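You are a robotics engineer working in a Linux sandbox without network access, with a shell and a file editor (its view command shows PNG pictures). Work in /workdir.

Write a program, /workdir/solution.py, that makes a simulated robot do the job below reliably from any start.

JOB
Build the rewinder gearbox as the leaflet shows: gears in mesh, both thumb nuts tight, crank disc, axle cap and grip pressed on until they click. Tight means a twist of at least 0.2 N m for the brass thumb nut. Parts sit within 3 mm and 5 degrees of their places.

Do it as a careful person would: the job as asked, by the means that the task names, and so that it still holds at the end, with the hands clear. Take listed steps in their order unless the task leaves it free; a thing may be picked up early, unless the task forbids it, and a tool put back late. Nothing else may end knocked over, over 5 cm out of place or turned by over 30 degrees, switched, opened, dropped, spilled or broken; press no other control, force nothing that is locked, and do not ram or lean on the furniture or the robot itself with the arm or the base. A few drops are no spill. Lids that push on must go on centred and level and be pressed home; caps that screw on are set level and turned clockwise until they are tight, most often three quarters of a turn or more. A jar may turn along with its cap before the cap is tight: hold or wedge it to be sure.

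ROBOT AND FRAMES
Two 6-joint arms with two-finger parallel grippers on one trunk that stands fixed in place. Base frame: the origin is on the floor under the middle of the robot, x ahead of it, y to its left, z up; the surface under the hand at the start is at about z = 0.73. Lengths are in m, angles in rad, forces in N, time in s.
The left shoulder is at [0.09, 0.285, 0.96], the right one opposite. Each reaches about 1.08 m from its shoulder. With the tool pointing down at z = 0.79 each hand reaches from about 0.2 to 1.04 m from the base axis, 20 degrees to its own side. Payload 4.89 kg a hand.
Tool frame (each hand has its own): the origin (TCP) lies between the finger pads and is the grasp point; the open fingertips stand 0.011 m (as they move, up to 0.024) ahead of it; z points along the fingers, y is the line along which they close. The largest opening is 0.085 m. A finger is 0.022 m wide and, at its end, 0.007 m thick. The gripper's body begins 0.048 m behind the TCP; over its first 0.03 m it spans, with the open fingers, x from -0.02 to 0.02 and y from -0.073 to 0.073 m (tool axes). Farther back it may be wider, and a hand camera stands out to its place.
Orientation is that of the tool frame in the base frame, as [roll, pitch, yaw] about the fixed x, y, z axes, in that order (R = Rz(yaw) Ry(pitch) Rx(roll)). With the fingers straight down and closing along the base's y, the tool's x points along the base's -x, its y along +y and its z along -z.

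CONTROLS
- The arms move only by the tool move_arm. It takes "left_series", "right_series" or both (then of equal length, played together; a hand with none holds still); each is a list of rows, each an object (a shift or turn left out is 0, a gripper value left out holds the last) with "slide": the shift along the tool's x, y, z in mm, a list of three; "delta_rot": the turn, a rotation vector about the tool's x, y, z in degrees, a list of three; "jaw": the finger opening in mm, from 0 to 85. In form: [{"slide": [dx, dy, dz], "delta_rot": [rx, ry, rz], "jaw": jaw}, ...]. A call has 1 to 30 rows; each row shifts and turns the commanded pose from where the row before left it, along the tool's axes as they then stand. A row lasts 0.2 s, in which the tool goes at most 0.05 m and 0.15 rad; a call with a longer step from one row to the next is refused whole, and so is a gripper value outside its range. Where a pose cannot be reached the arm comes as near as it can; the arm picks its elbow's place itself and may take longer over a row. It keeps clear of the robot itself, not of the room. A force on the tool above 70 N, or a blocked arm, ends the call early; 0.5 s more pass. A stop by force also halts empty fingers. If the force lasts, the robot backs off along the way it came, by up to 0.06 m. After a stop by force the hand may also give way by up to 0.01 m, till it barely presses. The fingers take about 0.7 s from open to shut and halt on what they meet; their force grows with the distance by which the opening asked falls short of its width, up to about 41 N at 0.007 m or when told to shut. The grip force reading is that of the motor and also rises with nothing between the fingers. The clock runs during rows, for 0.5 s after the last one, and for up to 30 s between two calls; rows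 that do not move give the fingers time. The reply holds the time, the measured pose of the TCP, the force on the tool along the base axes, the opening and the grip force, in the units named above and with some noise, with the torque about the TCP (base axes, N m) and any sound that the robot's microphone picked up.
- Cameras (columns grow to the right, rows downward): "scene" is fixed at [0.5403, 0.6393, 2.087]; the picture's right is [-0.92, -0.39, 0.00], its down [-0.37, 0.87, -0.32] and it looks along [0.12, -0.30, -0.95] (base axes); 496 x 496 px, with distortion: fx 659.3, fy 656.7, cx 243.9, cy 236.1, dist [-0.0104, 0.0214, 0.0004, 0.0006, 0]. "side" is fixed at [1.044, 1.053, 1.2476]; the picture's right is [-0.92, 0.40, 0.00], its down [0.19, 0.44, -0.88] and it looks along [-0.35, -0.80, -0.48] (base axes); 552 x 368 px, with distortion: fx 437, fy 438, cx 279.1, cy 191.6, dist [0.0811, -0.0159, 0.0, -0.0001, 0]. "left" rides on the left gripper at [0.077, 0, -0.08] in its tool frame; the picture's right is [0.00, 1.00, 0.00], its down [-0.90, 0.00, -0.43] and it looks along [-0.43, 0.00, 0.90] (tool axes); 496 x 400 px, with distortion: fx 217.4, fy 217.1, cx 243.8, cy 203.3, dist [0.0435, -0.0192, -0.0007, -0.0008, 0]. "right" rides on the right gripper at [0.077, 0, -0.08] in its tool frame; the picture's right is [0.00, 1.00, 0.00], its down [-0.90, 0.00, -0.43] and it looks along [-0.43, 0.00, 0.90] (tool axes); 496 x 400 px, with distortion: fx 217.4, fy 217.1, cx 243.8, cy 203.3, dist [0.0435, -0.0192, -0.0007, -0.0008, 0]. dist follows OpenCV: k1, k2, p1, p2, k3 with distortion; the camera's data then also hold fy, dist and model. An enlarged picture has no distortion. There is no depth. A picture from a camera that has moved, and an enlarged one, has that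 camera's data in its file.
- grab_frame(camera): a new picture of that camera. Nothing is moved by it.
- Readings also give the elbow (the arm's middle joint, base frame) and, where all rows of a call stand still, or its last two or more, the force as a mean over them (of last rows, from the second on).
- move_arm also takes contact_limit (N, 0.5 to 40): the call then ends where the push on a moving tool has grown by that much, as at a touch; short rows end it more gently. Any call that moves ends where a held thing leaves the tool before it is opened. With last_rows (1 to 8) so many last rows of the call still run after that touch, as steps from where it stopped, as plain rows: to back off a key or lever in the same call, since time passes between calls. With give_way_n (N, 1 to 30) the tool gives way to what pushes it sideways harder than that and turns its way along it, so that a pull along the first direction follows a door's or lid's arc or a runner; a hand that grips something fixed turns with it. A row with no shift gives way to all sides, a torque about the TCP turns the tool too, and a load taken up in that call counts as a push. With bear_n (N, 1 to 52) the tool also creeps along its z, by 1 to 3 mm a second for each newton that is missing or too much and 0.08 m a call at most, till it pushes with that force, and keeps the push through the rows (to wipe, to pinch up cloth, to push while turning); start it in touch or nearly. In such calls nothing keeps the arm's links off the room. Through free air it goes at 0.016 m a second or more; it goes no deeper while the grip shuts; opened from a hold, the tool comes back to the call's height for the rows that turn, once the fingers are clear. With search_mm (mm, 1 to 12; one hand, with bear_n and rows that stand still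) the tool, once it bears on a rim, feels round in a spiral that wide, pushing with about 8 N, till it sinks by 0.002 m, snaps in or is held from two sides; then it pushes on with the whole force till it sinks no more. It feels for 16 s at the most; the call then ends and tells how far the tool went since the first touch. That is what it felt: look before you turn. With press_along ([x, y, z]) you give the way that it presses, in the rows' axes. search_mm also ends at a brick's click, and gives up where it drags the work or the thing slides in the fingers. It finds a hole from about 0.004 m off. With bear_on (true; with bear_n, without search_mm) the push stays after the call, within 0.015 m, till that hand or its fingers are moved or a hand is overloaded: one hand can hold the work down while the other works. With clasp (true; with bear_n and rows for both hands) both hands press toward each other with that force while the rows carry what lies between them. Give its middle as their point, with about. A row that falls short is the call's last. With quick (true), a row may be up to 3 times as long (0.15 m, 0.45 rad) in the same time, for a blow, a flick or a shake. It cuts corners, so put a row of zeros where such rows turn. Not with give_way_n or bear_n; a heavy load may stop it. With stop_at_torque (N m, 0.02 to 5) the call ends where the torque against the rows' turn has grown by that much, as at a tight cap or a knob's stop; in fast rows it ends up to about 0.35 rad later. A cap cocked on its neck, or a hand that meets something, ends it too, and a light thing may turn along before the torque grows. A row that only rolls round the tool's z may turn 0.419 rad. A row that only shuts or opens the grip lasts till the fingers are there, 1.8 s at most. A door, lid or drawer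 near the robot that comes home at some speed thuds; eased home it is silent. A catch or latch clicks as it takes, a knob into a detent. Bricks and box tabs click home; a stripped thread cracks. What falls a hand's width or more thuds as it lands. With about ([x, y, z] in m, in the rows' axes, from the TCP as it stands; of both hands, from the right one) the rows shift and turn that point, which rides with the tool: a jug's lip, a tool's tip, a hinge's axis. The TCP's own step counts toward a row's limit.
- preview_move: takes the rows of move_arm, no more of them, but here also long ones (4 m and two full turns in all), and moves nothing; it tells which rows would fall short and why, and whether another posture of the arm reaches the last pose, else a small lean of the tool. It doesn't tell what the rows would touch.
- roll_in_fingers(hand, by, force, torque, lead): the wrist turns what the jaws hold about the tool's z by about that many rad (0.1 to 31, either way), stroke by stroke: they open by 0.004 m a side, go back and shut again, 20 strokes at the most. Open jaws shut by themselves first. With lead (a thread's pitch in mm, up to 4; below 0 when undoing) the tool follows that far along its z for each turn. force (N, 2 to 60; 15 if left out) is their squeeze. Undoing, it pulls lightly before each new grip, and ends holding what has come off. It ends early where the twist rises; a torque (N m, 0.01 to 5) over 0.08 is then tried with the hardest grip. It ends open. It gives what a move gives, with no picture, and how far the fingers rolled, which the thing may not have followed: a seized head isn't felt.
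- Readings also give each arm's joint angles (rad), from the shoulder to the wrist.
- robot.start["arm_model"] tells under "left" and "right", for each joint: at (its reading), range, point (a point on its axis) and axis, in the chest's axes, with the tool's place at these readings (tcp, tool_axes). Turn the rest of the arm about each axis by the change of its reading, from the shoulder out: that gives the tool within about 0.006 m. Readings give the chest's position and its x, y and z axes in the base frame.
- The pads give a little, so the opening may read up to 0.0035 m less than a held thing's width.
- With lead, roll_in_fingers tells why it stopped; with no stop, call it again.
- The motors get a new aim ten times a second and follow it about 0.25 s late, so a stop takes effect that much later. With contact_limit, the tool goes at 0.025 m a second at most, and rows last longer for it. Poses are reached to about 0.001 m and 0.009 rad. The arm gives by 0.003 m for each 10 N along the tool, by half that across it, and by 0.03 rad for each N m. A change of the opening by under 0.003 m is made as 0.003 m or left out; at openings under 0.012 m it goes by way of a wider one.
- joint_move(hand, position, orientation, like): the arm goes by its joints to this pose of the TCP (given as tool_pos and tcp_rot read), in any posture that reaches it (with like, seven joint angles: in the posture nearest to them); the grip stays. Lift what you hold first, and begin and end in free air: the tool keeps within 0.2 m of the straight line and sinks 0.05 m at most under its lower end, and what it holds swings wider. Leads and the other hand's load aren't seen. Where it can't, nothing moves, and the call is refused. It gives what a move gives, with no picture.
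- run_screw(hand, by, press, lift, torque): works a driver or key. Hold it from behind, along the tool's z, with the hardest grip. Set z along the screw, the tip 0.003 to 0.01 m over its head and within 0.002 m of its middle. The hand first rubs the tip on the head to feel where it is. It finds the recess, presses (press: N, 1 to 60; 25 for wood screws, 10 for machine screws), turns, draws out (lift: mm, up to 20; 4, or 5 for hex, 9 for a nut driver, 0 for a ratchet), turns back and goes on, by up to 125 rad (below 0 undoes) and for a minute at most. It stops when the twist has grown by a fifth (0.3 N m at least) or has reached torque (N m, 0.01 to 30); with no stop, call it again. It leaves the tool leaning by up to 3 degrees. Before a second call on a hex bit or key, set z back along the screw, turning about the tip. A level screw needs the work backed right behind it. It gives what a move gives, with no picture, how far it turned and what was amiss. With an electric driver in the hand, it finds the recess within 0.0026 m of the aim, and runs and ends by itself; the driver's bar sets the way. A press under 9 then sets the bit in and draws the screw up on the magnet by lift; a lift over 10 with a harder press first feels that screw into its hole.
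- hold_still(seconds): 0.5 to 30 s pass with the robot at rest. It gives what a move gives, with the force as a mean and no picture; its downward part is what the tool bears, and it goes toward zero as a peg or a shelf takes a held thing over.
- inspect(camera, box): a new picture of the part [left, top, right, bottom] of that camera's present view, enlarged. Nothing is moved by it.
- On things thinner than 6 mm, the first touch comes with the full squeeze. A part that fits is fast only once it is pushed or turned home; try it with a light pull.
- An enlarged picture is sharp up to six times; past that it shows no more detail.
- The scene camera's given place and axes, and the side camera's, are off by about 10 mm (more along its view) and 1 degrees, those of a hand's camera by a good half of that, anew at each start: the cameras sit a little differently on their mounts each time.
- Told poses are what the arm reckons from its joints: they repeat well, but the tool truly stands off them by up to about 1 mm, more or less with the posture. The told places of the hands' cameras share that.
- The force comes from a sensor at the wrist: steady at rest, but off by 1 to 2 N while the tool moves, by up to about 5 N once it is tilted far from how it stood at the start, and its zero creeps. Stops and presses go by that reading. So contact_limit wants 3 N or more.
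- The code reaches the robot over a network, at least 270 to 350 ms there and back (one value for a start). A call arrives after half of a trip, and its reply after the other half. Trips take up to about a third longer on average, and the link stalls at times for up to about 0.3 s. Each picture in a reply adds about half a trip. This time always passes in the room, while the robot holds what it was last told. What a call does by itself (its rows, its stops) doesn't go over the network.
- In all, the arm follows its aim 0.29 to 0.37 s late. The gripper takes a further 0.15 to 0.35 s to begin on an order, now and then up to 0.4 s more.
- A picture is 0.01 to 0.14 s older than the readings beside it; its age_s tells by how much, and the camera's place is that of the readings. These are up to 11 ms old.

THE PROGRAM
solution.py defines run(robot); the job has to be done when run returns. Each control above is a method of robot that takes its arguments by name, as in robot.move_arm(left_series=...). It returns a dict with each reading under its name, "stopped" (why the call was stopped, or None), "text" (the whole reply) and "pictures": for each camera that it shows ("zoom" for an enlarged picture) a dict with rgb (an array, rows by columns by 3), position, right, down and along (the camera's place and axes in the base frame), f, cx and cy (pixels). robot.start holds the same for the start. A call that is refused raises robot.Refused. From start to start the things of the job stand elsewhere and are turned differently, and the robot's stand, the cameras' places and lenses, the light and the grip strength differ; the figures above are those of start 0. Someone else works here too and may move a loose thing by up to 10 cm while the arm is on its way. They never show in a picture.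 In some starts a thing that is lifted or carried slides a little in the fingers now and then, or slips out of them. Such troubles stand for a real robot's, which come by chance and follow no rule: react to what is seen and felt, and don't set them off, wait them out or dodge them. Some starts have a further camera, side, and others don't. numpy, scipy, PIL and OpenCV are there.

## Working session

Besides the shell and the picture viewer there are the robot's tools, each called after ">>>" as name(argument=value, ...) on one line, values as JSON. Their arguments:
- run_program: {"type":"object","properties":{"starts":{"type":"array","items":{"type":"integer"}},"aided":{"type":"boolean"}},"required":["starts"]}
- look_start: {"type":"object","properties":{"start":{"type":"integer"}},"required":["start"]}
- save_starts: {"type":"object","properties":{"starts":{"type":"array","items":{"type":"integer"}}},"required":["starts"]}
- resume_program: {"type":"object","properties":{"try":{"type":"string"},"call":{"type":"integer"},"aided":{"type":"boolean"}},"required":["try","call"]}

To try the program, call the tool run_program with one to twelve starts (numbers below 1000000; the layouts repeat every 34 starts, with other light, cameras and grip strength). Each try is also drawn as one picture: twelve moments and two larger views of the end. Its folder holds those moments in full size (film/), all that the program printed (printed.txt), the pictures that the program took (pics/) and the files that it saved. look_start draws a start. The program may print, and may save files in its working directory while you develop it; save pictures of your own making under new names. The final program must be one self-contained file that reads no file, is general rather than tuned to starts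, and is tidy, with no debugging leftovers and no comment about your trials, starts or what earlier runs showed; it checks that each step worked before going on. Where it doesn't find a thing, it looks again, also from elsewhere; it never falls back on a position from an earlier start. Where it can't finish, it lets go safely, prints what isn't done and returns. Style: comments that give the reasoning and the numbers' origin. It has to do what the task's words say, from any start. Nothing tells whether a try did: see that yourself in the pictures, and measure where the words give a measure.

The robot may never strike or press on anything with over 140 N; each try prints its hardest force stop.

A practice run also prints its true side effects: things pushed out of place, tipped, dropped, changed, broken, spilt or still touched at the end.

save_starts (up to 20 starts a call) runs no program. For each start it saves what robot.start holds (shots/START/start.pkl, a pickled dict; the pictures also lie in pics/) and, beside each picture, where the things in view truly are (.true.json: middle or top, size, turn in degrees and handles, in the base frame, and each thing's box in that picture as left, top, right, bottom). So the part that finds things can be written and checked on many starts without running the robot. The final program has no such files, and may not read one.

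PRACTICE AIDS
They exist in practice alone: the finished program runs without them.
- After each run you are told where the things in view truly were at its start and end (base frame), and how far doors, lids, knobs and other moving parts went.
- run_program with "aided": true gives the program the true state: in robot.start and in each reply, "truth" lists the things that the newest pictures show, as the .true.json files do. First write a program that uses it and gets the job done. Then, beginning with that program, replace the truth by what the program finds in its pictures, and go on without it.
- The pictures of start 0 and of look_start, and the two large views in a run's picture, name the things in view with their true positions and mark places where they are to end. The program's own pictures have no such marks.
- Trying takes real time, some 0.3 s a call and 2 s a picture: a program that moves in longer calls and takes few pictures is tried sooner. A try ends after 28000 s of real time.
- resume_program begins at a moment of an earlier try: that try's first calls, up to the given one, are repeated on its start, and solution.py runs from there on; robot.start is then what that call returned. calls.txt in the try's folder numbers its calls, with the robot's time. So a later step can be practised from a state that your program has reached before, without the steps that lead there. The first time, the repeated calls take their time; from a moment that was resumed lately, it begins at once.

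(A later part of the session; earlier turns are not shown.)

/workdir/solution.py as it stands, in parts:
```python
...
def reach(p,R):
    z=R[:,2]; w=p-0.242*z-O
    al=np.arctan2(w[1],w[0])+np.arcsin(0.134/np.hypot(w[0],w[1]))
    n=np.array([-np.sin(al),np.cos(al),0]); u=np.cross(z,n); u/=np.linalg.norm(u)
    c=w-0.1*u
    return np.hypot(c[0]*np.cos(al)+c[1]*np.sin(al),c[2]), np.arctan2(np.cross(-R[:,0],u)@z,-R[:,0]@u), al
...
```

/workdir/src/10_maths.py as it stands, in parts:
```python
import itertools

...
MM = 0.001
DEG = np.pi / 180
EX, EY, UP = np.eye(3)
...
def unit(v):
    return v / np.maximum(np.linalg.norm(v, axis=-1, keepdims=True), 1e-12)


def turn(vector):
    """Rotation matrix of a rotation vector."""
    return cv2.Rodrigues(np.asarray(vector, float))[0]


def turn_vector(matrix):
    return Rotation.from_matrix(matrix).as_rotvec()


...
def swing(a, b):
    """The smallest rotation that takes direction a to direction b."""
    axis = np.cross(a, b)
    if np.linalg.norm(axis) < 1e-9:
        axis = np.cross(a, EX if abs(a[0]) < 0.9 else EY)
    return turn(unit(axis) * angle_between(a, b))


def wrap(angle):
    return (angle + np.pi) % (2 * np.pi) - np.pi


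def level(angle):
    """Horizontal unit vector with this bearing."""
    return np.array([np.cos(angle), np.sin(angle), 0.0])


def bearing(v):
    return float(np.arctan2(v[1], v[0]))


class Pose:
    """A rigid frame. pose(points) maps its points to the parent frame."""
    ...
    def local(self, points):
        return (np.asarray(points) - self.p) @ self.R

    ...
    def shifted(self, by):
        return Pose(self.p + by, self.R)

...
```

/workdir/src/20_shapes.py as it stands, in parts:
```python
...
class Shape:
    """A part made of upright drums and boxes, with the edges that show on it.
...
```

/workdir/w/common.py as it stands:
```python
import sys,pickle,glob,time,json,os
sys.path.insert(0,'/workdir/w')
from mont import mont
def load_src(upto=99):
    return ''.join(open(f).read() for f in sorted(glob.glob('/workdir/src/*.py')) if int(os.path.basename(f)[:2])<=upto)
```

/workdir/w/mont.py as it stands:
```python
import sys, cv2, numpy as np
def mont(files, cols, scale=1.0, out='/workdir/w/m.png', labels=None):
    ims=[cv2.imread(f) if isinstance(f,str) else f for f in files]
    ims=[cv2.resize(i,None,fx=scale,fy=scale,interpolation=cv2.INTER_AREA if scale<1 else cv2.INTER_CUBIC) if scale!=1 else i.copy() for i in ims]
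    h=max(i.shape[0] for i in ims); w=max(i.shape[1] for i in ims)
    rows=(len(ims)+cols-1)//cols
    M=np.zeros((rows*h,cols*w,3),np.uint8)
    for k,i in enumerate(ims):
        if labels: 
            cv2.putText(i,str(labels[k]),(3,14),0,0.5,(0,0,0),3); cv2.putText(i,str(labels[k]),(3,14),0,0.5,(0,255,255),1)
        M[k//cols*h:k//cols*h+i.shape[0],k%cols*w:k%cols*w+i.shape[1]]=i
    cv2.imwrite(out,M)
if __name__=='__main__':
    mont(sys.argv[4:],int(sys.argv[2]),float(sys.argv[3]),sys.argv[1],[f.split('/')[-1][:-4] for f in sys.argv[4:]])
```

```bash
cd /workdir; python3 - <<'E'
import pickle,numpy as np
np.set_printoptions(precision=2,suppress=True,linewidth=200)
for s in range(0,34,2):
    d=pickle.load(open(f'shots/{s}/start.pkl','rb')); c=d['pictures']['scene']
    print(s,np.array(d['left_tool_pos']),np.array(d['right_tool_pos']),np.round(d['chest position'],4).tolist(),c['position'],c['position']+c['along']*(0.74-c['position'][2])/c['along'][2],round(c['f']),c['rgb'].shape[:2])
print(d['arm_model']['left']); print([k for k in d]); print({k:v for k,v in c.items() if k!='rgb'})
E
grep -n "" runs/007_start6/printed.txt | sed -n '125,150p' | cut -c1-330
```

```text
0 [0.6 0.4 1. ] [ 0.55 -0.09  1.  ] [-0.0001, 0.0, 0.9598] [0.54 0.64 2.09] [0.72 0.22 0.74] 659 (496, 496)
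2 [0.45 0.47 1.  ] [ 0.6  -0.09  1.03] [-0.0001, 0.0, 0.9601] [0.34 0.3  1.75] [0.69 0.22 0.74] 463 (496, 496)
4 [0.5  0.44 1.01] [ 0.56 -0.05  1.07] [-0.0, 0.0, 0.9601] [0.56 0.53 1.82] [0.78 0.3  0.74] 560 (496, 496)
6 [0.49 0.49 1.09] [ 0.56 -0.02  0.99] [-0.0, -0.0001, 0.9597] [0.63 0.63 1.73] [0.7  0.29 0.74] 574 (496, 496)
8 [0.47 0.45 1.  ] [0.56 0.03 0.99] [-0.0, -0.0001, 0.96] [0.63 0.68 1.7 ] [0.75 0.33 0.74] 576 (496, 496)
10 [0.4  0.57 0.98] [0.56 0.06 1.02] [0.0001, -0.0, 0.96] [0.52 0.53 1.78] [0.76 0.4  0.74] 574 (496, 496)
12 [0.44 0.49 1.04] [ 0.56 -0.01  1.02] [0.0001, 0.0, 0.96] [0.68 0.68 1.79] [0.79 0.28 0.74] 516 (496, 496)
14 [0.49 0.37 1.02] [ 0.56 -0.07  1.04] [-0.0001, -0.0, 0.96] [0.74 0.47 1.8 ] [0.67 0.36 0.74] 534 (496, 496)
16 [0.61 0.53 1.02] [ 0.55 -0.09  0.99] [-0.0002, 0.0001, 0.96] [0.36 0.31 1.74] [0.68 0.27 0.74] 510 (496, 496)
18 [0.46 0.39 1.08] [ 0.56 -0.02  1.  ] [0.0, 0.0001, 0.9599] [0.59 0.45 1.8 ] [0.74 0.34 0.74] 466 (496, 496)
20 [0.48 0.41 1.  ] [ 0.55 -0.12  1.04] [-0.0, 0.0001, 0.96] [0.74 0.19 1.8 ] [0.73 0.32 0.74] 473 (496, 496)
22 [0.53 0.31 1.05] [ 0.55 -0.09  1.05] [-0.0002, -0.0001, 0.9598] [0.63 0.39 1.79] [0.82 0.22 0.74] 487 (496, 496)
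24 [0.48 0.51 1.  ] [0.47 0.06 1.08] [-0.0, 0.0001, 0.96] [0.7  0.8  1.78] [0.71 0.32 0.74] 540 (496, 496)
26 [0.5  0.52 1.06] [ 0.56 -0.03  1.03] [0.0, 0.0001, 0.9599] [0.45 0.47 1.78] [0.63 0.35 0.74] 522 (496, 496)
28 [0.53 0.48 1.03] [ 0.56 -0.03  0.99] [-0.0001, -0.0001, 0.9599] [0.79 0.22 1.77] [0.64 0.38 0.74] 471 (496, 496)
30 [0.44 0.44 1.07] [0.56 0.01 1.01] [-0.0002, -0.0001, 0.96] [0.68 0.64 1.74] [0.73 0.32 0.74] 524 (496, 496)
32 [0.51 0.6  1.01] [ 0.56 -0.02  1.03] [0.0, 0.0002, 0.9602] [0.66 0.7  1.8 ] [0.76 0.31 0.74] 592 (496, 496)
{'at': [-0.6648, -0.00977, 0.0, 1.93016, 1.92073, 1.57132, -0.66602], 'range': [[-2.96706, 2.96706], [-1.65806, 1.95477], [0.0, 0.0], [0.03491, 2.86234], [-1.15192, 4.76475], [-2.96706, 2.96706], [-3.05433, 3.05433]], 'point': [[0.06, 0.42, 0.0], [0.1451, 0.3114, 0.0], [0.1451, 0.3114, 0.0], [0.061, 0.4119, 0.425], [0.3509, 0.6391, 0.2907], [0.4292, 0.5392, 0.2907], [0.5079, 0.601, 0.1908]], 'axis': [[0.0, 0.0, -1.0], [-0.617, 0.787, 0.0], [0.0, 0.0, 0.0], [-0.617, 0.787, 0.0], [0.617, -0.787, 0.0], [0.787, 0.617, 0.0004], [0.0, -0.0006, 1.0]], 'slides': [False, False, False, False, False, False, False], 'tcp': [0.508, 0.6011, 0.0487], 'tool_axes': [[-1.0, 0.0011, 0.0], [0.0011, 1.0, 0.0006], [0.0, 0.0006, -1.0]]}
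['stopped', 'text', 'clock', 'left_tool_pos', 'left_tcp_rot', 'left_wrist_force', 'left_moment', 'left_width', 'left_grasp_force', 'left_joint angles', 'left_elbow', 'right_tool_pos', 'right_tcp_rot', 'right_wrist_force', 'right_moment', 'right_width', 'right_grasp_force', 'right_joint angles', 'right_elbow', 'chest position', 'chest axes', 'pictures', 'arm_model']
{'position': array([0.66, 0.7 , 1.8 ]), 'right': array([-0.97, -0.23,  0.  ]), 'down': array([-0.22,  0.91, -0.36]), 'along': array([ 0.08, -0.35, -0.93]), 'f': 591.5, 'cx': 243.9, 'cy': 236.1, 'fy': 589.2, 'dist': array([-0.01,  0.02,  0.  ,  0.  ,  0.  ]), 'model': 'radial', 'age_s': 0.021}
125:grasp 11 t321 p [602.3 205.1 769.9] F [-0.3  0.   0.9] M [ 0.   -0.04 -0.02] w 24.4 g 41 stop None
126: above t327 p [804.1 403.3 836.7] F [0.5 0.7 4.6] M [-0.02  0.1  -0.01] w 24.4 g 41 stop None
127: enter t328 p [804.2 403.2 836.8] F [1.1 0.4 1.8] M [-0.04  0.12 -0.01] w 24.4 g 41 stop stopped in row 3 (left hand): the force on the tool changed by as much as was asked; the commanded pose now lies on the row's line, as far along as the tool got
128:   TEXT ["left joints allow a turn about the tool's z of: [3.665, -2.443]", "stopped in row 3 (left hand): the force on the tool changed by as much as was asked; the commanded pose now lies on the row's line, as far along as the tool got"]
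129: search t346 p [804.5 404.3 836.3] F [-1.9 -2.5  6.4] M [ 0.03  0.09 -0.02] w 24.4 g 41 stop None
130:   TEXT ["left joints allow a turn about the tool's z of: [3.665, -2.443]", 'the left tool went since the first touch: [0.0001, 0.001, -0.0003]']
131: down t347 p [804.8 404.5 836.4] F [-0.5 -0.1  2.5] M [ 0.01 -0.06 -0.02] w 24.4 g 41 stop stopped in row 3 (left hand): the force on the tool changed by as much as was asked; the commanded pose now lies on the row's line, as far along as the tool got
132:   TEXT ["left joints allow a turn about the tool's z of: [3.665, -2.443]", "stopped in row 3 (left hand): the force on the tool changed by as much as was asked; the commanded pose now lies on the row's line, as far along as the tool got"]
133:   left to go 14.1
134: twist t349 p [804.8 404.7 835.9] F [0.  0.  2.6] M [0.04 0.01 0.  ] w 24.4 g 41 stop None
135:   TEXT ["left joints allow a turn about the tool's z of: [3.491, -2.443]"]
136: twist t351 p [805.2 404.9 836.1] F [0.4 0.6 3.6] M [-0.01  0.    0.01] w 24.4 g 41 stop None
137:   TEXT ["left joints allow a turn about the tool's z of: [3.665, -2.269]"]
138: twist t353 p [805.3 404.8 836.1] F [ 0.2 -0.1  4. ] M [ 0.   -0.04  0.02] w 24.4 g 41 stop None
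139:   TEXT ["left joints allow a turn about the tool's z of: [3.491, -2.443]"]
140:   left to go 13.8
141: roll t420 p [805.5 403.6 836.5] F [0.9 0.5 0.4] M [-0.07  0.11  0.  ] w 37.5 g 0 stop None
142:   TEXT ['fingers rolled: 18.85', 'strokes: 7']
143: roll t486 p [805.6 404.4 835.3] F [0.3 0.  1.2] M [ 0.    0.04 -0.02] w 37.5 g 0 stop None
144:   TEXT ['fingers rolled: 15.708', 'strokes: 6']
145: roll t552 p [803.8 403.5 835.9] F [0.1 0.  0.2] M [-0.01  0.01 -0.01] w 37.5 g 0 stop None
146:   TEXT ['fingers rolled: 15.708', 'strokes: 6']
147:grasp 12 t565 p [750.3 347.1 812.2] F [-0.5 -0.5  3.1] M [ 0.   -0.12  1.03] w 22.8 g 40 stop None
148: above t572 p [536.9 114.4 837.2] F [0.2 0.1 0.8] M [-0.02  0.03  0.  ] w 16.8 g 0 stop None
149: enter t574 p [536.6 114.6 825.1] F [ 0.  -0.1  0.4] M [ 0.01  0.   -0.04] w 16.8 g 0 stop None
150: down t575 p [536.8 114.6 823.4] F [-0.2 -0.1  0.7] M [ 0.04 -0.03 -0.02] w 16.8 g 0 stop None
```

```bash
cd /workdir; python3 w/mont.py w/m.png 3 1 shots/0/pics/000_side.png shots/2/pics/000_left.png shots/9/pics/000_left.png runs/007_start6/pics/$(ls runs/007_start6/pics | grep zoom.png | sed -n 5p) runs/007_start6/pics/$(ls runs/007_start6/pics | grep zoom.png | sed -n 9p) runs/007_start6/pics/$(ls runs/007_start6/pics | grep zoom.png | sed -n 11p)
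```

```text
(no output)
```

View /workdir/w/m.png

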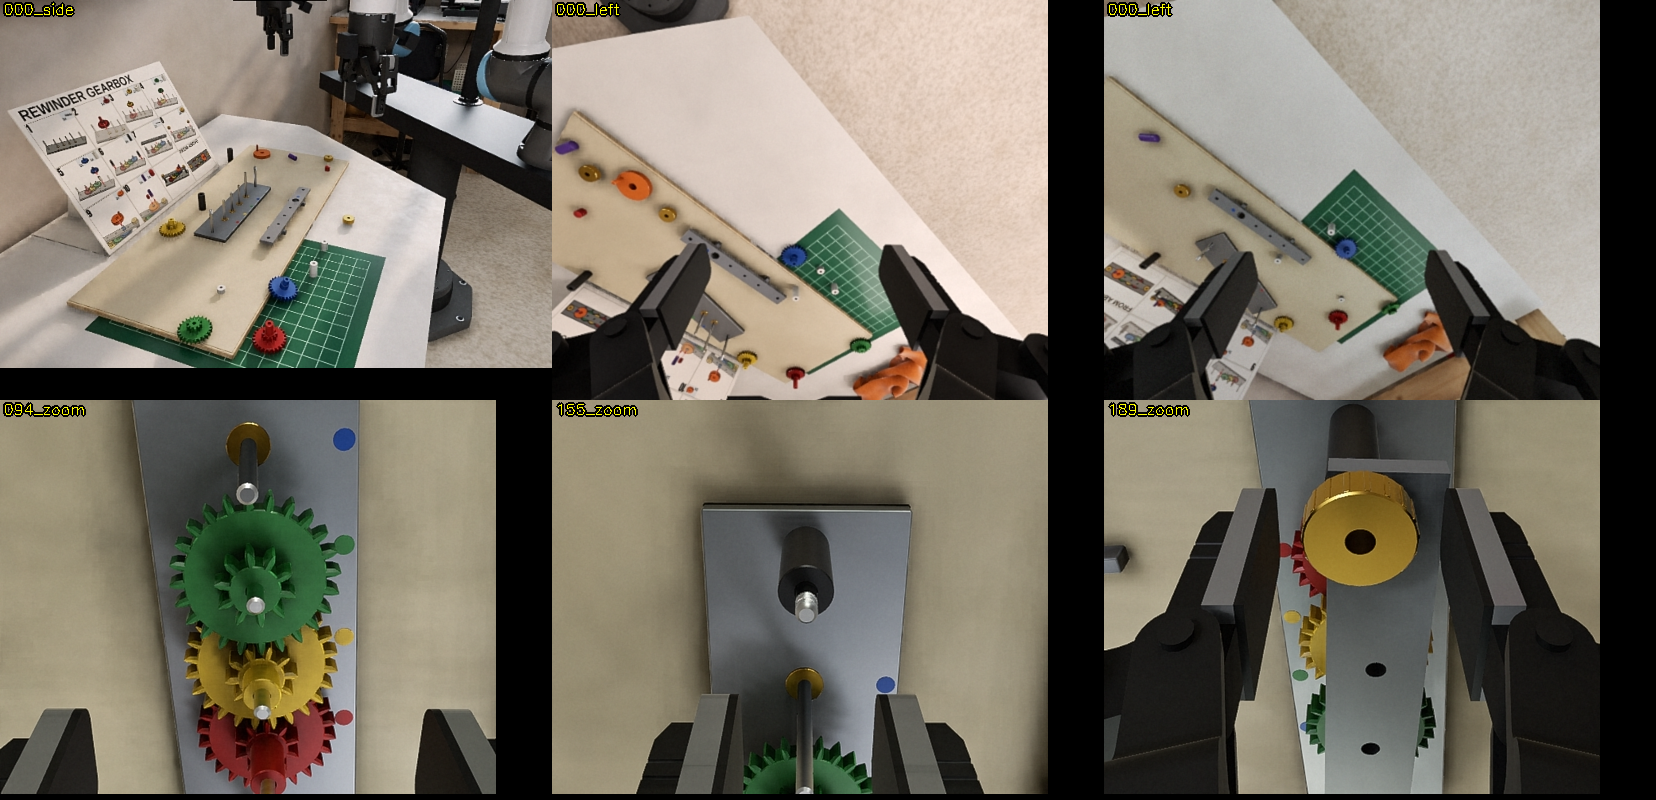

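```bash
cd /workdir; cat > src/25_kit.py <<'E'


# ---------------------------------------------------------------------------
# The kit. Sizes (mm) were measured in enlarged pictures of the hand's camera.
# ---------------------------------------------------------------------------

class Kind(Shape):
    """A sort of part: its shape, how many there are, and where the pads may take it.

    width is its size between the pads, band the heights between which it has that
    size. A reversible part is the same either way up; a round one has no front.
    """

    def __init__(self, name, tint, width=0, band=(0, 0), count=1, reversible=False, round=True, **shape):
        super().__init__(tint, **shape)
        self.name, self.count, self.reversible, self.round = name, count, reversible, round
        self.width, self.band = width * MM, np.array(band) * MM


def gear(tint, hub=(), pinion=True):
    """A wheel of 24 teeth under a pinion of 10, and on some a hub (radius, top)."""
    return Kind(f'{tint} gear', tint, 51.4, (0.8, 7.3), teeth=(24, 21.35, 25.7, 0.85, 7.2),
                drums=[(0, 0, 21.35, 0, 7.9), (0, 0, 7.3, 7.9, 17)] + [(0, 0, r, 17, top) for r, top in hub],
                rings=[(0, 0, 2.68, hub[0][1] if hub else 17)], bulk=[(0, 0, 10, 8, 15.5)] * pinion)


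def tube(name, tint, radius, height, bore, count=1):
    return Kind(name, tint, 2 * radius, (0, height), count, reversible=True,
                drums=[(0, 0, radius, 0, height)], rings=[(0, 0, bore, 0), (0, 0, bore, height)])


def knob(name, tint, shoulder):
    """A tube that a dome of 3 mm closes at the top."""
    return Kind(name, tint, 13, (0, shoulder), drums=[(0, 0, 6.5, 0, shoulder)], rings=[(0, 0, 2.7, 0)],
                bulk=[(0, 0, 5, shoulder, shoulder + 1.5), (0, 0, 3, shoulder, shoulder + 3)])


PINS = (-51.75, -17.25, 17.25, 51.75)     # along the base, from the red dot to the blue one
PIN_TIPS = (55, 55, 55, 70)
STUDS = (-103.75, 103.75)
STUD_TIP = 62
CRANK = 17.5                              # the crank pin's distance from the disc's middle
DOT_TINTS = ('red', 'yellow', 'green', 'blue')

BASE = Kind('base', 'grey', 70, (2, 8), round=False, boxes=[(0, 0, 118, 35, 3, 8)],
            drums=[(x, 0, 6.9, 8, 9) for x in PINS] + [(x, 0, 3, 8, STUD_TIP - 1.3) for x in STUDS]
            + [(x, 0, 2.5, 9, tip - 1) for x, tip in zip(PINS, PIN_TIPS)],
            rings=[(x, -30, 3.3, 8) for x in PINS], bulk=[(x, 0, 3, 0, 3) for x in STUDS])
BRIDGE = Kind('bridge', 'grey', 28, (0, 6), round=False, boxes=[(0, 0, 116, 14, 0, 6)],
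              rings=[(x, 0, 3.25, 6) for x in STUDS] + [(x, 0, 2.7, 6) for x in PINS[:3]]
              + [(PINS[3], 0, 7.7, 6), (68.8, 0, 3.3, 6)])
RED, YELLOW, GREEN = gear('red', [(5.9, 36)]), gear('yellow', [(5.9, 27)]), gear('green')
BLUE = gear('blue', [(5.5, 27)], pinion=False)
SHORT, MEDIUM, TALL = (tube(f'{size} spacer', 'white', 7, height, 2.65)
                       for size, height in (('short', 9), ('medium', 18), ('tall', 27)))
PILLAR = tube('pillar', 'black', 8, 38, 3.27, count=2)
NUT = Kind('thumb nut', 'brass', 24.5, (3.5, 12.6), count=2, drums=[(0, 0, 12.25, 3.5, 12.7)],
           rings=[(0, 0, 3.25, 13), (0, 0, 3.25, 0)], bulk=[(0, 0, 6, 0, 3.5)])
DISC = Kind('crank disc', 'orange', 48, (0, 9), round=False,
            drums=[(0, 0, 24, 0, 9), (CRANK, 0, 2.9, 9, 27.3)], rings=[(0, 0, 5.65, 9)])
CAP = knob('axle cap', 'red', 10)
GRIP = knob('grip', 'purple', 24)
# Large parts come first, so that a small one is not looked for on top of them.
LOOSE_KINDS = (BRIDGE, RED, YELLOW, GREEN, BLUE, DISC, NUT, PILLAR, GRIP, CAP, TALL, MEDIUM, SHORT)

# The work place: a board 12 mm thick, the leaflet that leans away behind it, and the two
# rests that hold the bridge 9 mm over the board. The leaflet's frame is in the board's.
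BOARD = Kind('board', 'tan', round=False, boxes=[(0, 0, 350, 150, 0, 12)])
LEAFLET = Kind('leaflet', 'white', boxes=[(0, 0, 215, 3, 0, 305)])
LEAFLET_FOOT = Pose((0, 0.172, 0), turn(-EX * 30 * DEG))
RESTS = Kind('bridge rests', 'grey', boxes=[(x, 0, 5, 21, -9, 0) for x in (-59, 59)])
TABLE_HEIGHT = 0.73
E
cat > src/40_arm.py <<'E'


# ---------------------------------------------------------------------------
# The arm: its reach, the room that the hand takes, and its moves
# ---------------------------------------------------------------------------

class Trouble(Exception):
    """A move or a look did not work out; the caller looks again and makes a new try."""


SHOULDER = np.array([0.06, 0.42, 0.96])   # the left arm's first axis (arm_model), at chest height
DOWNWARD = np.diag([-1.0, 1, -1])         # fingers down, the hand's camera toward the base's -x
# The hand's camera as the robot tells it, in the tool's frame, and its lens.
HAND_CAMERA = Pose(np.array([76.8, 0, -79.55]) * MM, turn(-EY * 25.5 * DEG) @ turn(UP * np.pi / 2))
OPEN = 85 * MM


def pointing(heading, tilt=(0, 0, 0)):
    """Tool axes: pointing down with the camera opposite to heading, then tilted (rotation vector)."""
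    return turn(tilt) @ turn(UP * heading) @ DOWNWARD


def tilt_and_heading(R):
    tilt = swing(-UP, R[:, 2])
    return turn_vector(tilt), bearing(-(tilt.T @ R)[:, 0])


class Posture:
    """The left arm's wrist for a tool pose. The three link lengths are those of arm_model."""

    def __init__(self, tool):
        self.wrist = tool.p - 0.242 * tool.axis
        out = self.wrist - SHOULDER
        self.azimuth = bearing(out) + np.arcsin(min(0.134 / np.hypot(*out[:2]), 1))
        across = level(self.azimuth + np.pi / 2)
        link = unit(np.cross(tool.axis, across))
        self.bend = self.wrist - 0.1 * link
        self.forearm = self.bend + 0.134 * across
        self.stretch = np.linalg.norm(self.forearm - SHOULDER)
        self.roll = np.arctan2(np.cross(link, tool.R[:, 0]) @ tool.axis, -tool.R[:, 0] @ link)
        self.inward = -tool.axis @ level(self.azimuth)

    def possible(self, spare=0.0):
        """The straight arm is 0.817 m long; the last joint turns 3.05 rad either way."""
        return (0.24 + spare < self.stretch < 0.812 - spare and abs(self.roll) < 2.9 - 20 * spare
                and self.inward < 0.6)


def blend(start, end, step, turn_step):
    """Poses after start up to end, on a straight line, turning the way the wrist allows."""
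    (tilt0, heading0), (tilt1, heading1) = tilt_and_heading(start.R), tilt_and_heading(end.R)
    a, b = Posture(start), Posture(end)
    allowed = b.roll - a.roll + b.azimuth - a.azimuth
    sweep = allowed + wrap(heading1 - heading0 - allowed)
    count = max(np.linalg.norm(end.p - start.p) / step, (abs(sweep) + np.linalg.norm(tilt1 - tilt0)) / turn_step)
    return [Pose(start.p + s * (end.p - start.p), pointing(heading0 + s * sweep, tilt0 + s * (tilt1 - tilt0)))
            for s in np.linspace(0, 1, int(count) + 2)[1:]]


def fingertip(opening):
    """How far the tips stand ahead of the TCP: they swing on links 57 mm long."""
    return np.sqrt((57.15 * MM) ** 2 - (opening / 2 - 5.3 * MM) ** 2) - 32.4 * MM


@functools.lru_cache(maxsize=None)
def hand_shape(opening_mm):
    """Pads, their backs, knuckles, body and camera, in the tool's frame."""
    gap, tip = opening_mm / 2, fingertip(opening_mm * MM) / MM
    boxes = [(0, 0, 21, 73, -80, -48), (0, 0, 38, 42, -150, -80), (-45, 0, 13, 14, -122, -81),
             (86, 0, 19, 16, -116, -77), (52, 0, 18, 12, -125, -95)]
    for side in (-1, 1):
        boxes += [(0, side * (gap + 3.6), 11, 3.6, tip - 37.5, tip),
                  (0, side * (gap + 10), 8, 3.5, tip - 45, tip - 5),
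                  (0, side * (gap + 16), 20, 16, -48, tip - 36)]
    return Shape('black', boxes=boxes)


@functools.lru_cache(maxsize=None)
def hand_balls(opening_mm):
    """Centres and radii of balls that cover the hand: fine on the fingers, coarse farther back."""
    centres, radii = [], []
    for x, y, a, b, z0, z1 in hand_shape(opening_mm).boxes:
        step = 3.7 * MM if a < 12 * MM else 9 * MM if z1 > -0.079 else 16 * MM
        low, high = np.array([x - a, y - b, z0]), np.array([x + a, y + b, z1])
        axes = [np.linspace(p, q, int(np.ceil((q - p) / step)) + 1) for p, q in zip(low, high)]
        grid = np.array(np.meshgrid(*axes)).reshape(3, -1).T
        skin = grid[(np.isclose(grid, low) | np.isclose(grid, high)).any(axis=1)]
        centres.append(skin)
        radii.append(np.full(len(skin), 0.0 if a < 12 * MM else 0.4 * step))
    return np.vstack(centres), np.concatenate(radii)


def arm_balls(tool, opening):
    """Balls (base frame) that cover the hand, the wrist and the end of the forearm."""
    centres, radii = hand_balls(round(opening / MM))
    at = Posture(tool)
    joints = [tool.p - 0.16 * tool.axis, at.wrist, at.bend, at.forearm, 0.7 * at.forearm + 0.3 * SHOULDER]
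    links = np.vstack([np.linspace(a, b, 5) for a, b in zip(joints, joints[1:])])
    return np.vstack([tool(centres), links]), np.concatenate([radii, np.full(len(links), 0.062)])


class Arm:
    """Moves by poses. The controls take steps from the commanded pose, so that is kept as aim."""

    def __init__(self, robot, side):
        self.robot, self.side = robot, side
        self.read(robot.start)
        self.aim = self.pose

    def read(self, reply):
        turned = Rotation.from_euler('xyz', reply[f'{self.side}_tcp_rot']).as_matrix()
        self.pose = Pose(reply[f'{self.side}_tool_pos'], turned)
        self.force = np.array(reply[f'{self.side}_wrist_force'])
        self.moment = np.array(reply[f'{self.side}_moment'])
        self.opening = reply[f'{self.side}_width']
        self.stopped, self.text = reply['stopped'], reply['text']

    def play(self, path, jaw=None, **options):
        """One row for each pose. Returns whether all of them ran."""
        for first in range(0, len(path), 30):
            rows = []
            for pose in path[first:first + 30]:
                rows.append({'slide': (self.aim.local(pose.p) / MM).tolist(),
                             'delta_rot': (turn_vector(self.aim.R.T @ pose.R) / DEG).tolist()})
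                self.aim = pose
            if jaw is not None:
                rows[0]['jaw'] = float(np.clip(jaw / MM, 0, 85))
            self.read(self.robot.move_arm(**{f'{self.side}_series': rows}, **options))
            if self.stopped or 'bear_n' in options:
                self.aim = self.pose
            if self.stopped:
                return False
        return True

    def move(self, *goals, jaw=None, step=0.04):
        """Through free air, by way of each goal. A row may be 0.05 m and 0.15 rad long."""
        path = []
        for goal in goals:
            path += blend(path[-1] if path else self.aim, goal, step, 0.135)
        if not self.play(path + path[-1:], jaw):
            raise Trouble(self.stopped)
        # At rest in free air the readings lie within 1 mm of the aim. What is
        # beyond that is an error of the kept aim; below it, it is mostly noise.
        off, askew = self.pose.p - self.aim.p, turn_vector(self.pose.R @ self.aim.R.T)
        far = np.linalg.norm(off) > 1.2 * MM or np.linalg.norm(askew) > 0.008
        share = 1.0 if far else 0.3
        self.aim = Pose(self.aim.p + share * off, turn(share * askew) @ self.aim.R)
        return not far

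    def go(self, *goals, **how):
        """Like move, but makes sure that the last goal is reached."""
        if not (self.move(*goals, **how) or self.move(goals[-1], **how) or self.move(goals[-1], **how)):
            raise Trouble('the arm does not get there')

    def feel(self, shift, limit, step=3 * MM):
        """Go straight by shift, or till the push has grown by limit. Returns the way left to go."""
        start, length = self.aim, np.linalg.norm(shift)
        path = [start.shifted(s * shift) for s in np.linspace(0, 1, int(length / step) + 2)[1:]]
        if self.play(path, contact_limit=limit):
            return 0.0
        if 'as much as was asked' not in self.stopped:
            raise Trouble(self.stopped)
        # After a touch the commanded pose stays on the line, as far along as the tool got.
        gone = (self.pose.p - start.p) @ unit(shift)
        self.aim = start.shifted(gone * unit(shift))
        return max(length - gone, 0.01 * MM)

    def set_jaw(self, opening):
        self.play([self.aim], jaw=opening)
E
sed -i 's/^import itertools/import functools\nimport itertools/' src/10_maths.py
cat > x/e2.py <<'E'
import pickle
def run(robot):
    L=Arm(robot,'left'); R=Arm(robot,'right'); log={}
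    def go(a,p):
        n=int(np.linalg.norm(p-a.aim.p)/0.04)+2; a.play([Pose(q,a.aim.R) for q in np.linspace(a.aim.p,p,n)[1:]])
    go(R,np.array([0.33,-0.25,1.2])); L.go(Pose((0.25,0.75,1.05),pointing(0.7)))
    d=robot.inspect(camera='scene',box=[0,0,496,496]); log['full']=d['pictures']['zoom']; log['truth']=robot.start['truth']
    log['tiles']=[robot.inspect(camera='scene',box=[x,y,x+130,y+130])['pictures']['zoom'] for x in(0,122,244,366) for y in(0,122,244,366)]
    T=[t for t in robot.start['truth'] if t['name']=='gearbox base'][0]; B=np.array(T['centre']); B[2]=0.76
    az=Posture(Pose(B,DOWNWARD)).azimuth; out=level(bearing(B-SHOULDER)+np.pi/2); log['base']=[]
    L.go(Pose((0.6,0.45,1.0),pointing(0)))
    for yaw,lean,h in ((0,0,.18),(0,-.4,.14),(-1.3,0,.13),(-2.6,0,.13),(-2.6,-.4,.13),(-1.3,.3,.15),(0,.3,.15),(1.3,0,.13),(2.6,0,.13),(2.6,-.4,.13)):
        for k in range(20):
            Rk=turn(-out*0.05*k)@pointing(az+yaw)@turn(-EY*lean); P=Pose(B-Rk@[0,0,h],Rk)
            if Posture(P).possible(0.005): break
        else: continue
        L.go(P)
        u=(P@HAND_CAMERA).local(B); c=np.array([243.8,203.3])+217.4*u[:2]/u[2]; r=217.4*0.125/u[2]
        z=robot.inspect(camera='left',box=[float(max(0,c[0]-r)),float(max(0,c[1]-r*.8)),float(min(496,c[0]+r)),float(min(400,c[1]+r*.8))])['pictures']['zoom']
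        log['base'].append(z)
    pickle.dump(log,open('log.pkl','wb'))
E
cat > w/mk.py <<'E'
import sys; sys.path.insert(0,'/workdir/w')
from common import load_src
s=load_src(int(sys.argv[1]))+''.join('\n\n'+open(f).read() for f in sys.argv[2:])
compile(s,'solution.py','exec'); open('/workdir/solution.py','w').write(s)
E
python3 w/mk.py 40 x/e2.py; python3 - <<'E'
import sys; sys.path.insert(0,'w'); sys.path.insert(0,'x')
from common import *; exec(load_src(40)); import lib0
print(HAND_CAMERA.R, lib0.CR)
for h in (0,1,-2):
    P=Pose((0.8,0.3,0.85),pointing(h,(0.2,-0.3,0))); q=Posture(P); print(q.stretch,q.roll,q.azimuth,lib0.reach(P.p,P.R), tilt_and_heading(P.R))
print(len(hand_balls(14)[0]), fingertip(.085),fingertip(.014),fingertip(0))
E
```

```text
[[ 0.     -0.9026 -0.4305]
 [ 1.      0.      0.    ]
 [ 0.     -0.4305  0.9026]] [[ 0.     -0.9026 -0.4305]
 [ 1.      0.      0.    ]
 [ 0.     -0.4305  0.9026]]
0.5872772359776846 0.018117004137960198 -0.04957834966345634 (np.float64(0.5872772359776846), np.float64(0.01811700413796017), np.float64(-0.04957834966345634)) (array([ 0.2, -0.3,  0. ]), -1.5796610151048925e-17)
0.5872772359776846 1.0181170041379601 -0.04957834966345634 (np.float64(0.5872772359776846), np.float64(1.0181170041379601), np.float64(-0.04957834966345634)) (array([ 0.2, -0.3,  0. ]), 1.0)
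0.5872772359776846 -1.9818829958620399 -0.04957834966345634 (np.float64(0.5872772359776846), np.float64(-1.9818829958620399), np.float64(-0.04957834966345634)) (array([ 0.2, -0.3,  0. ]), -2.0)
1740 0.010985279761688754 0.02472471006490974 0.024503712532663452
```

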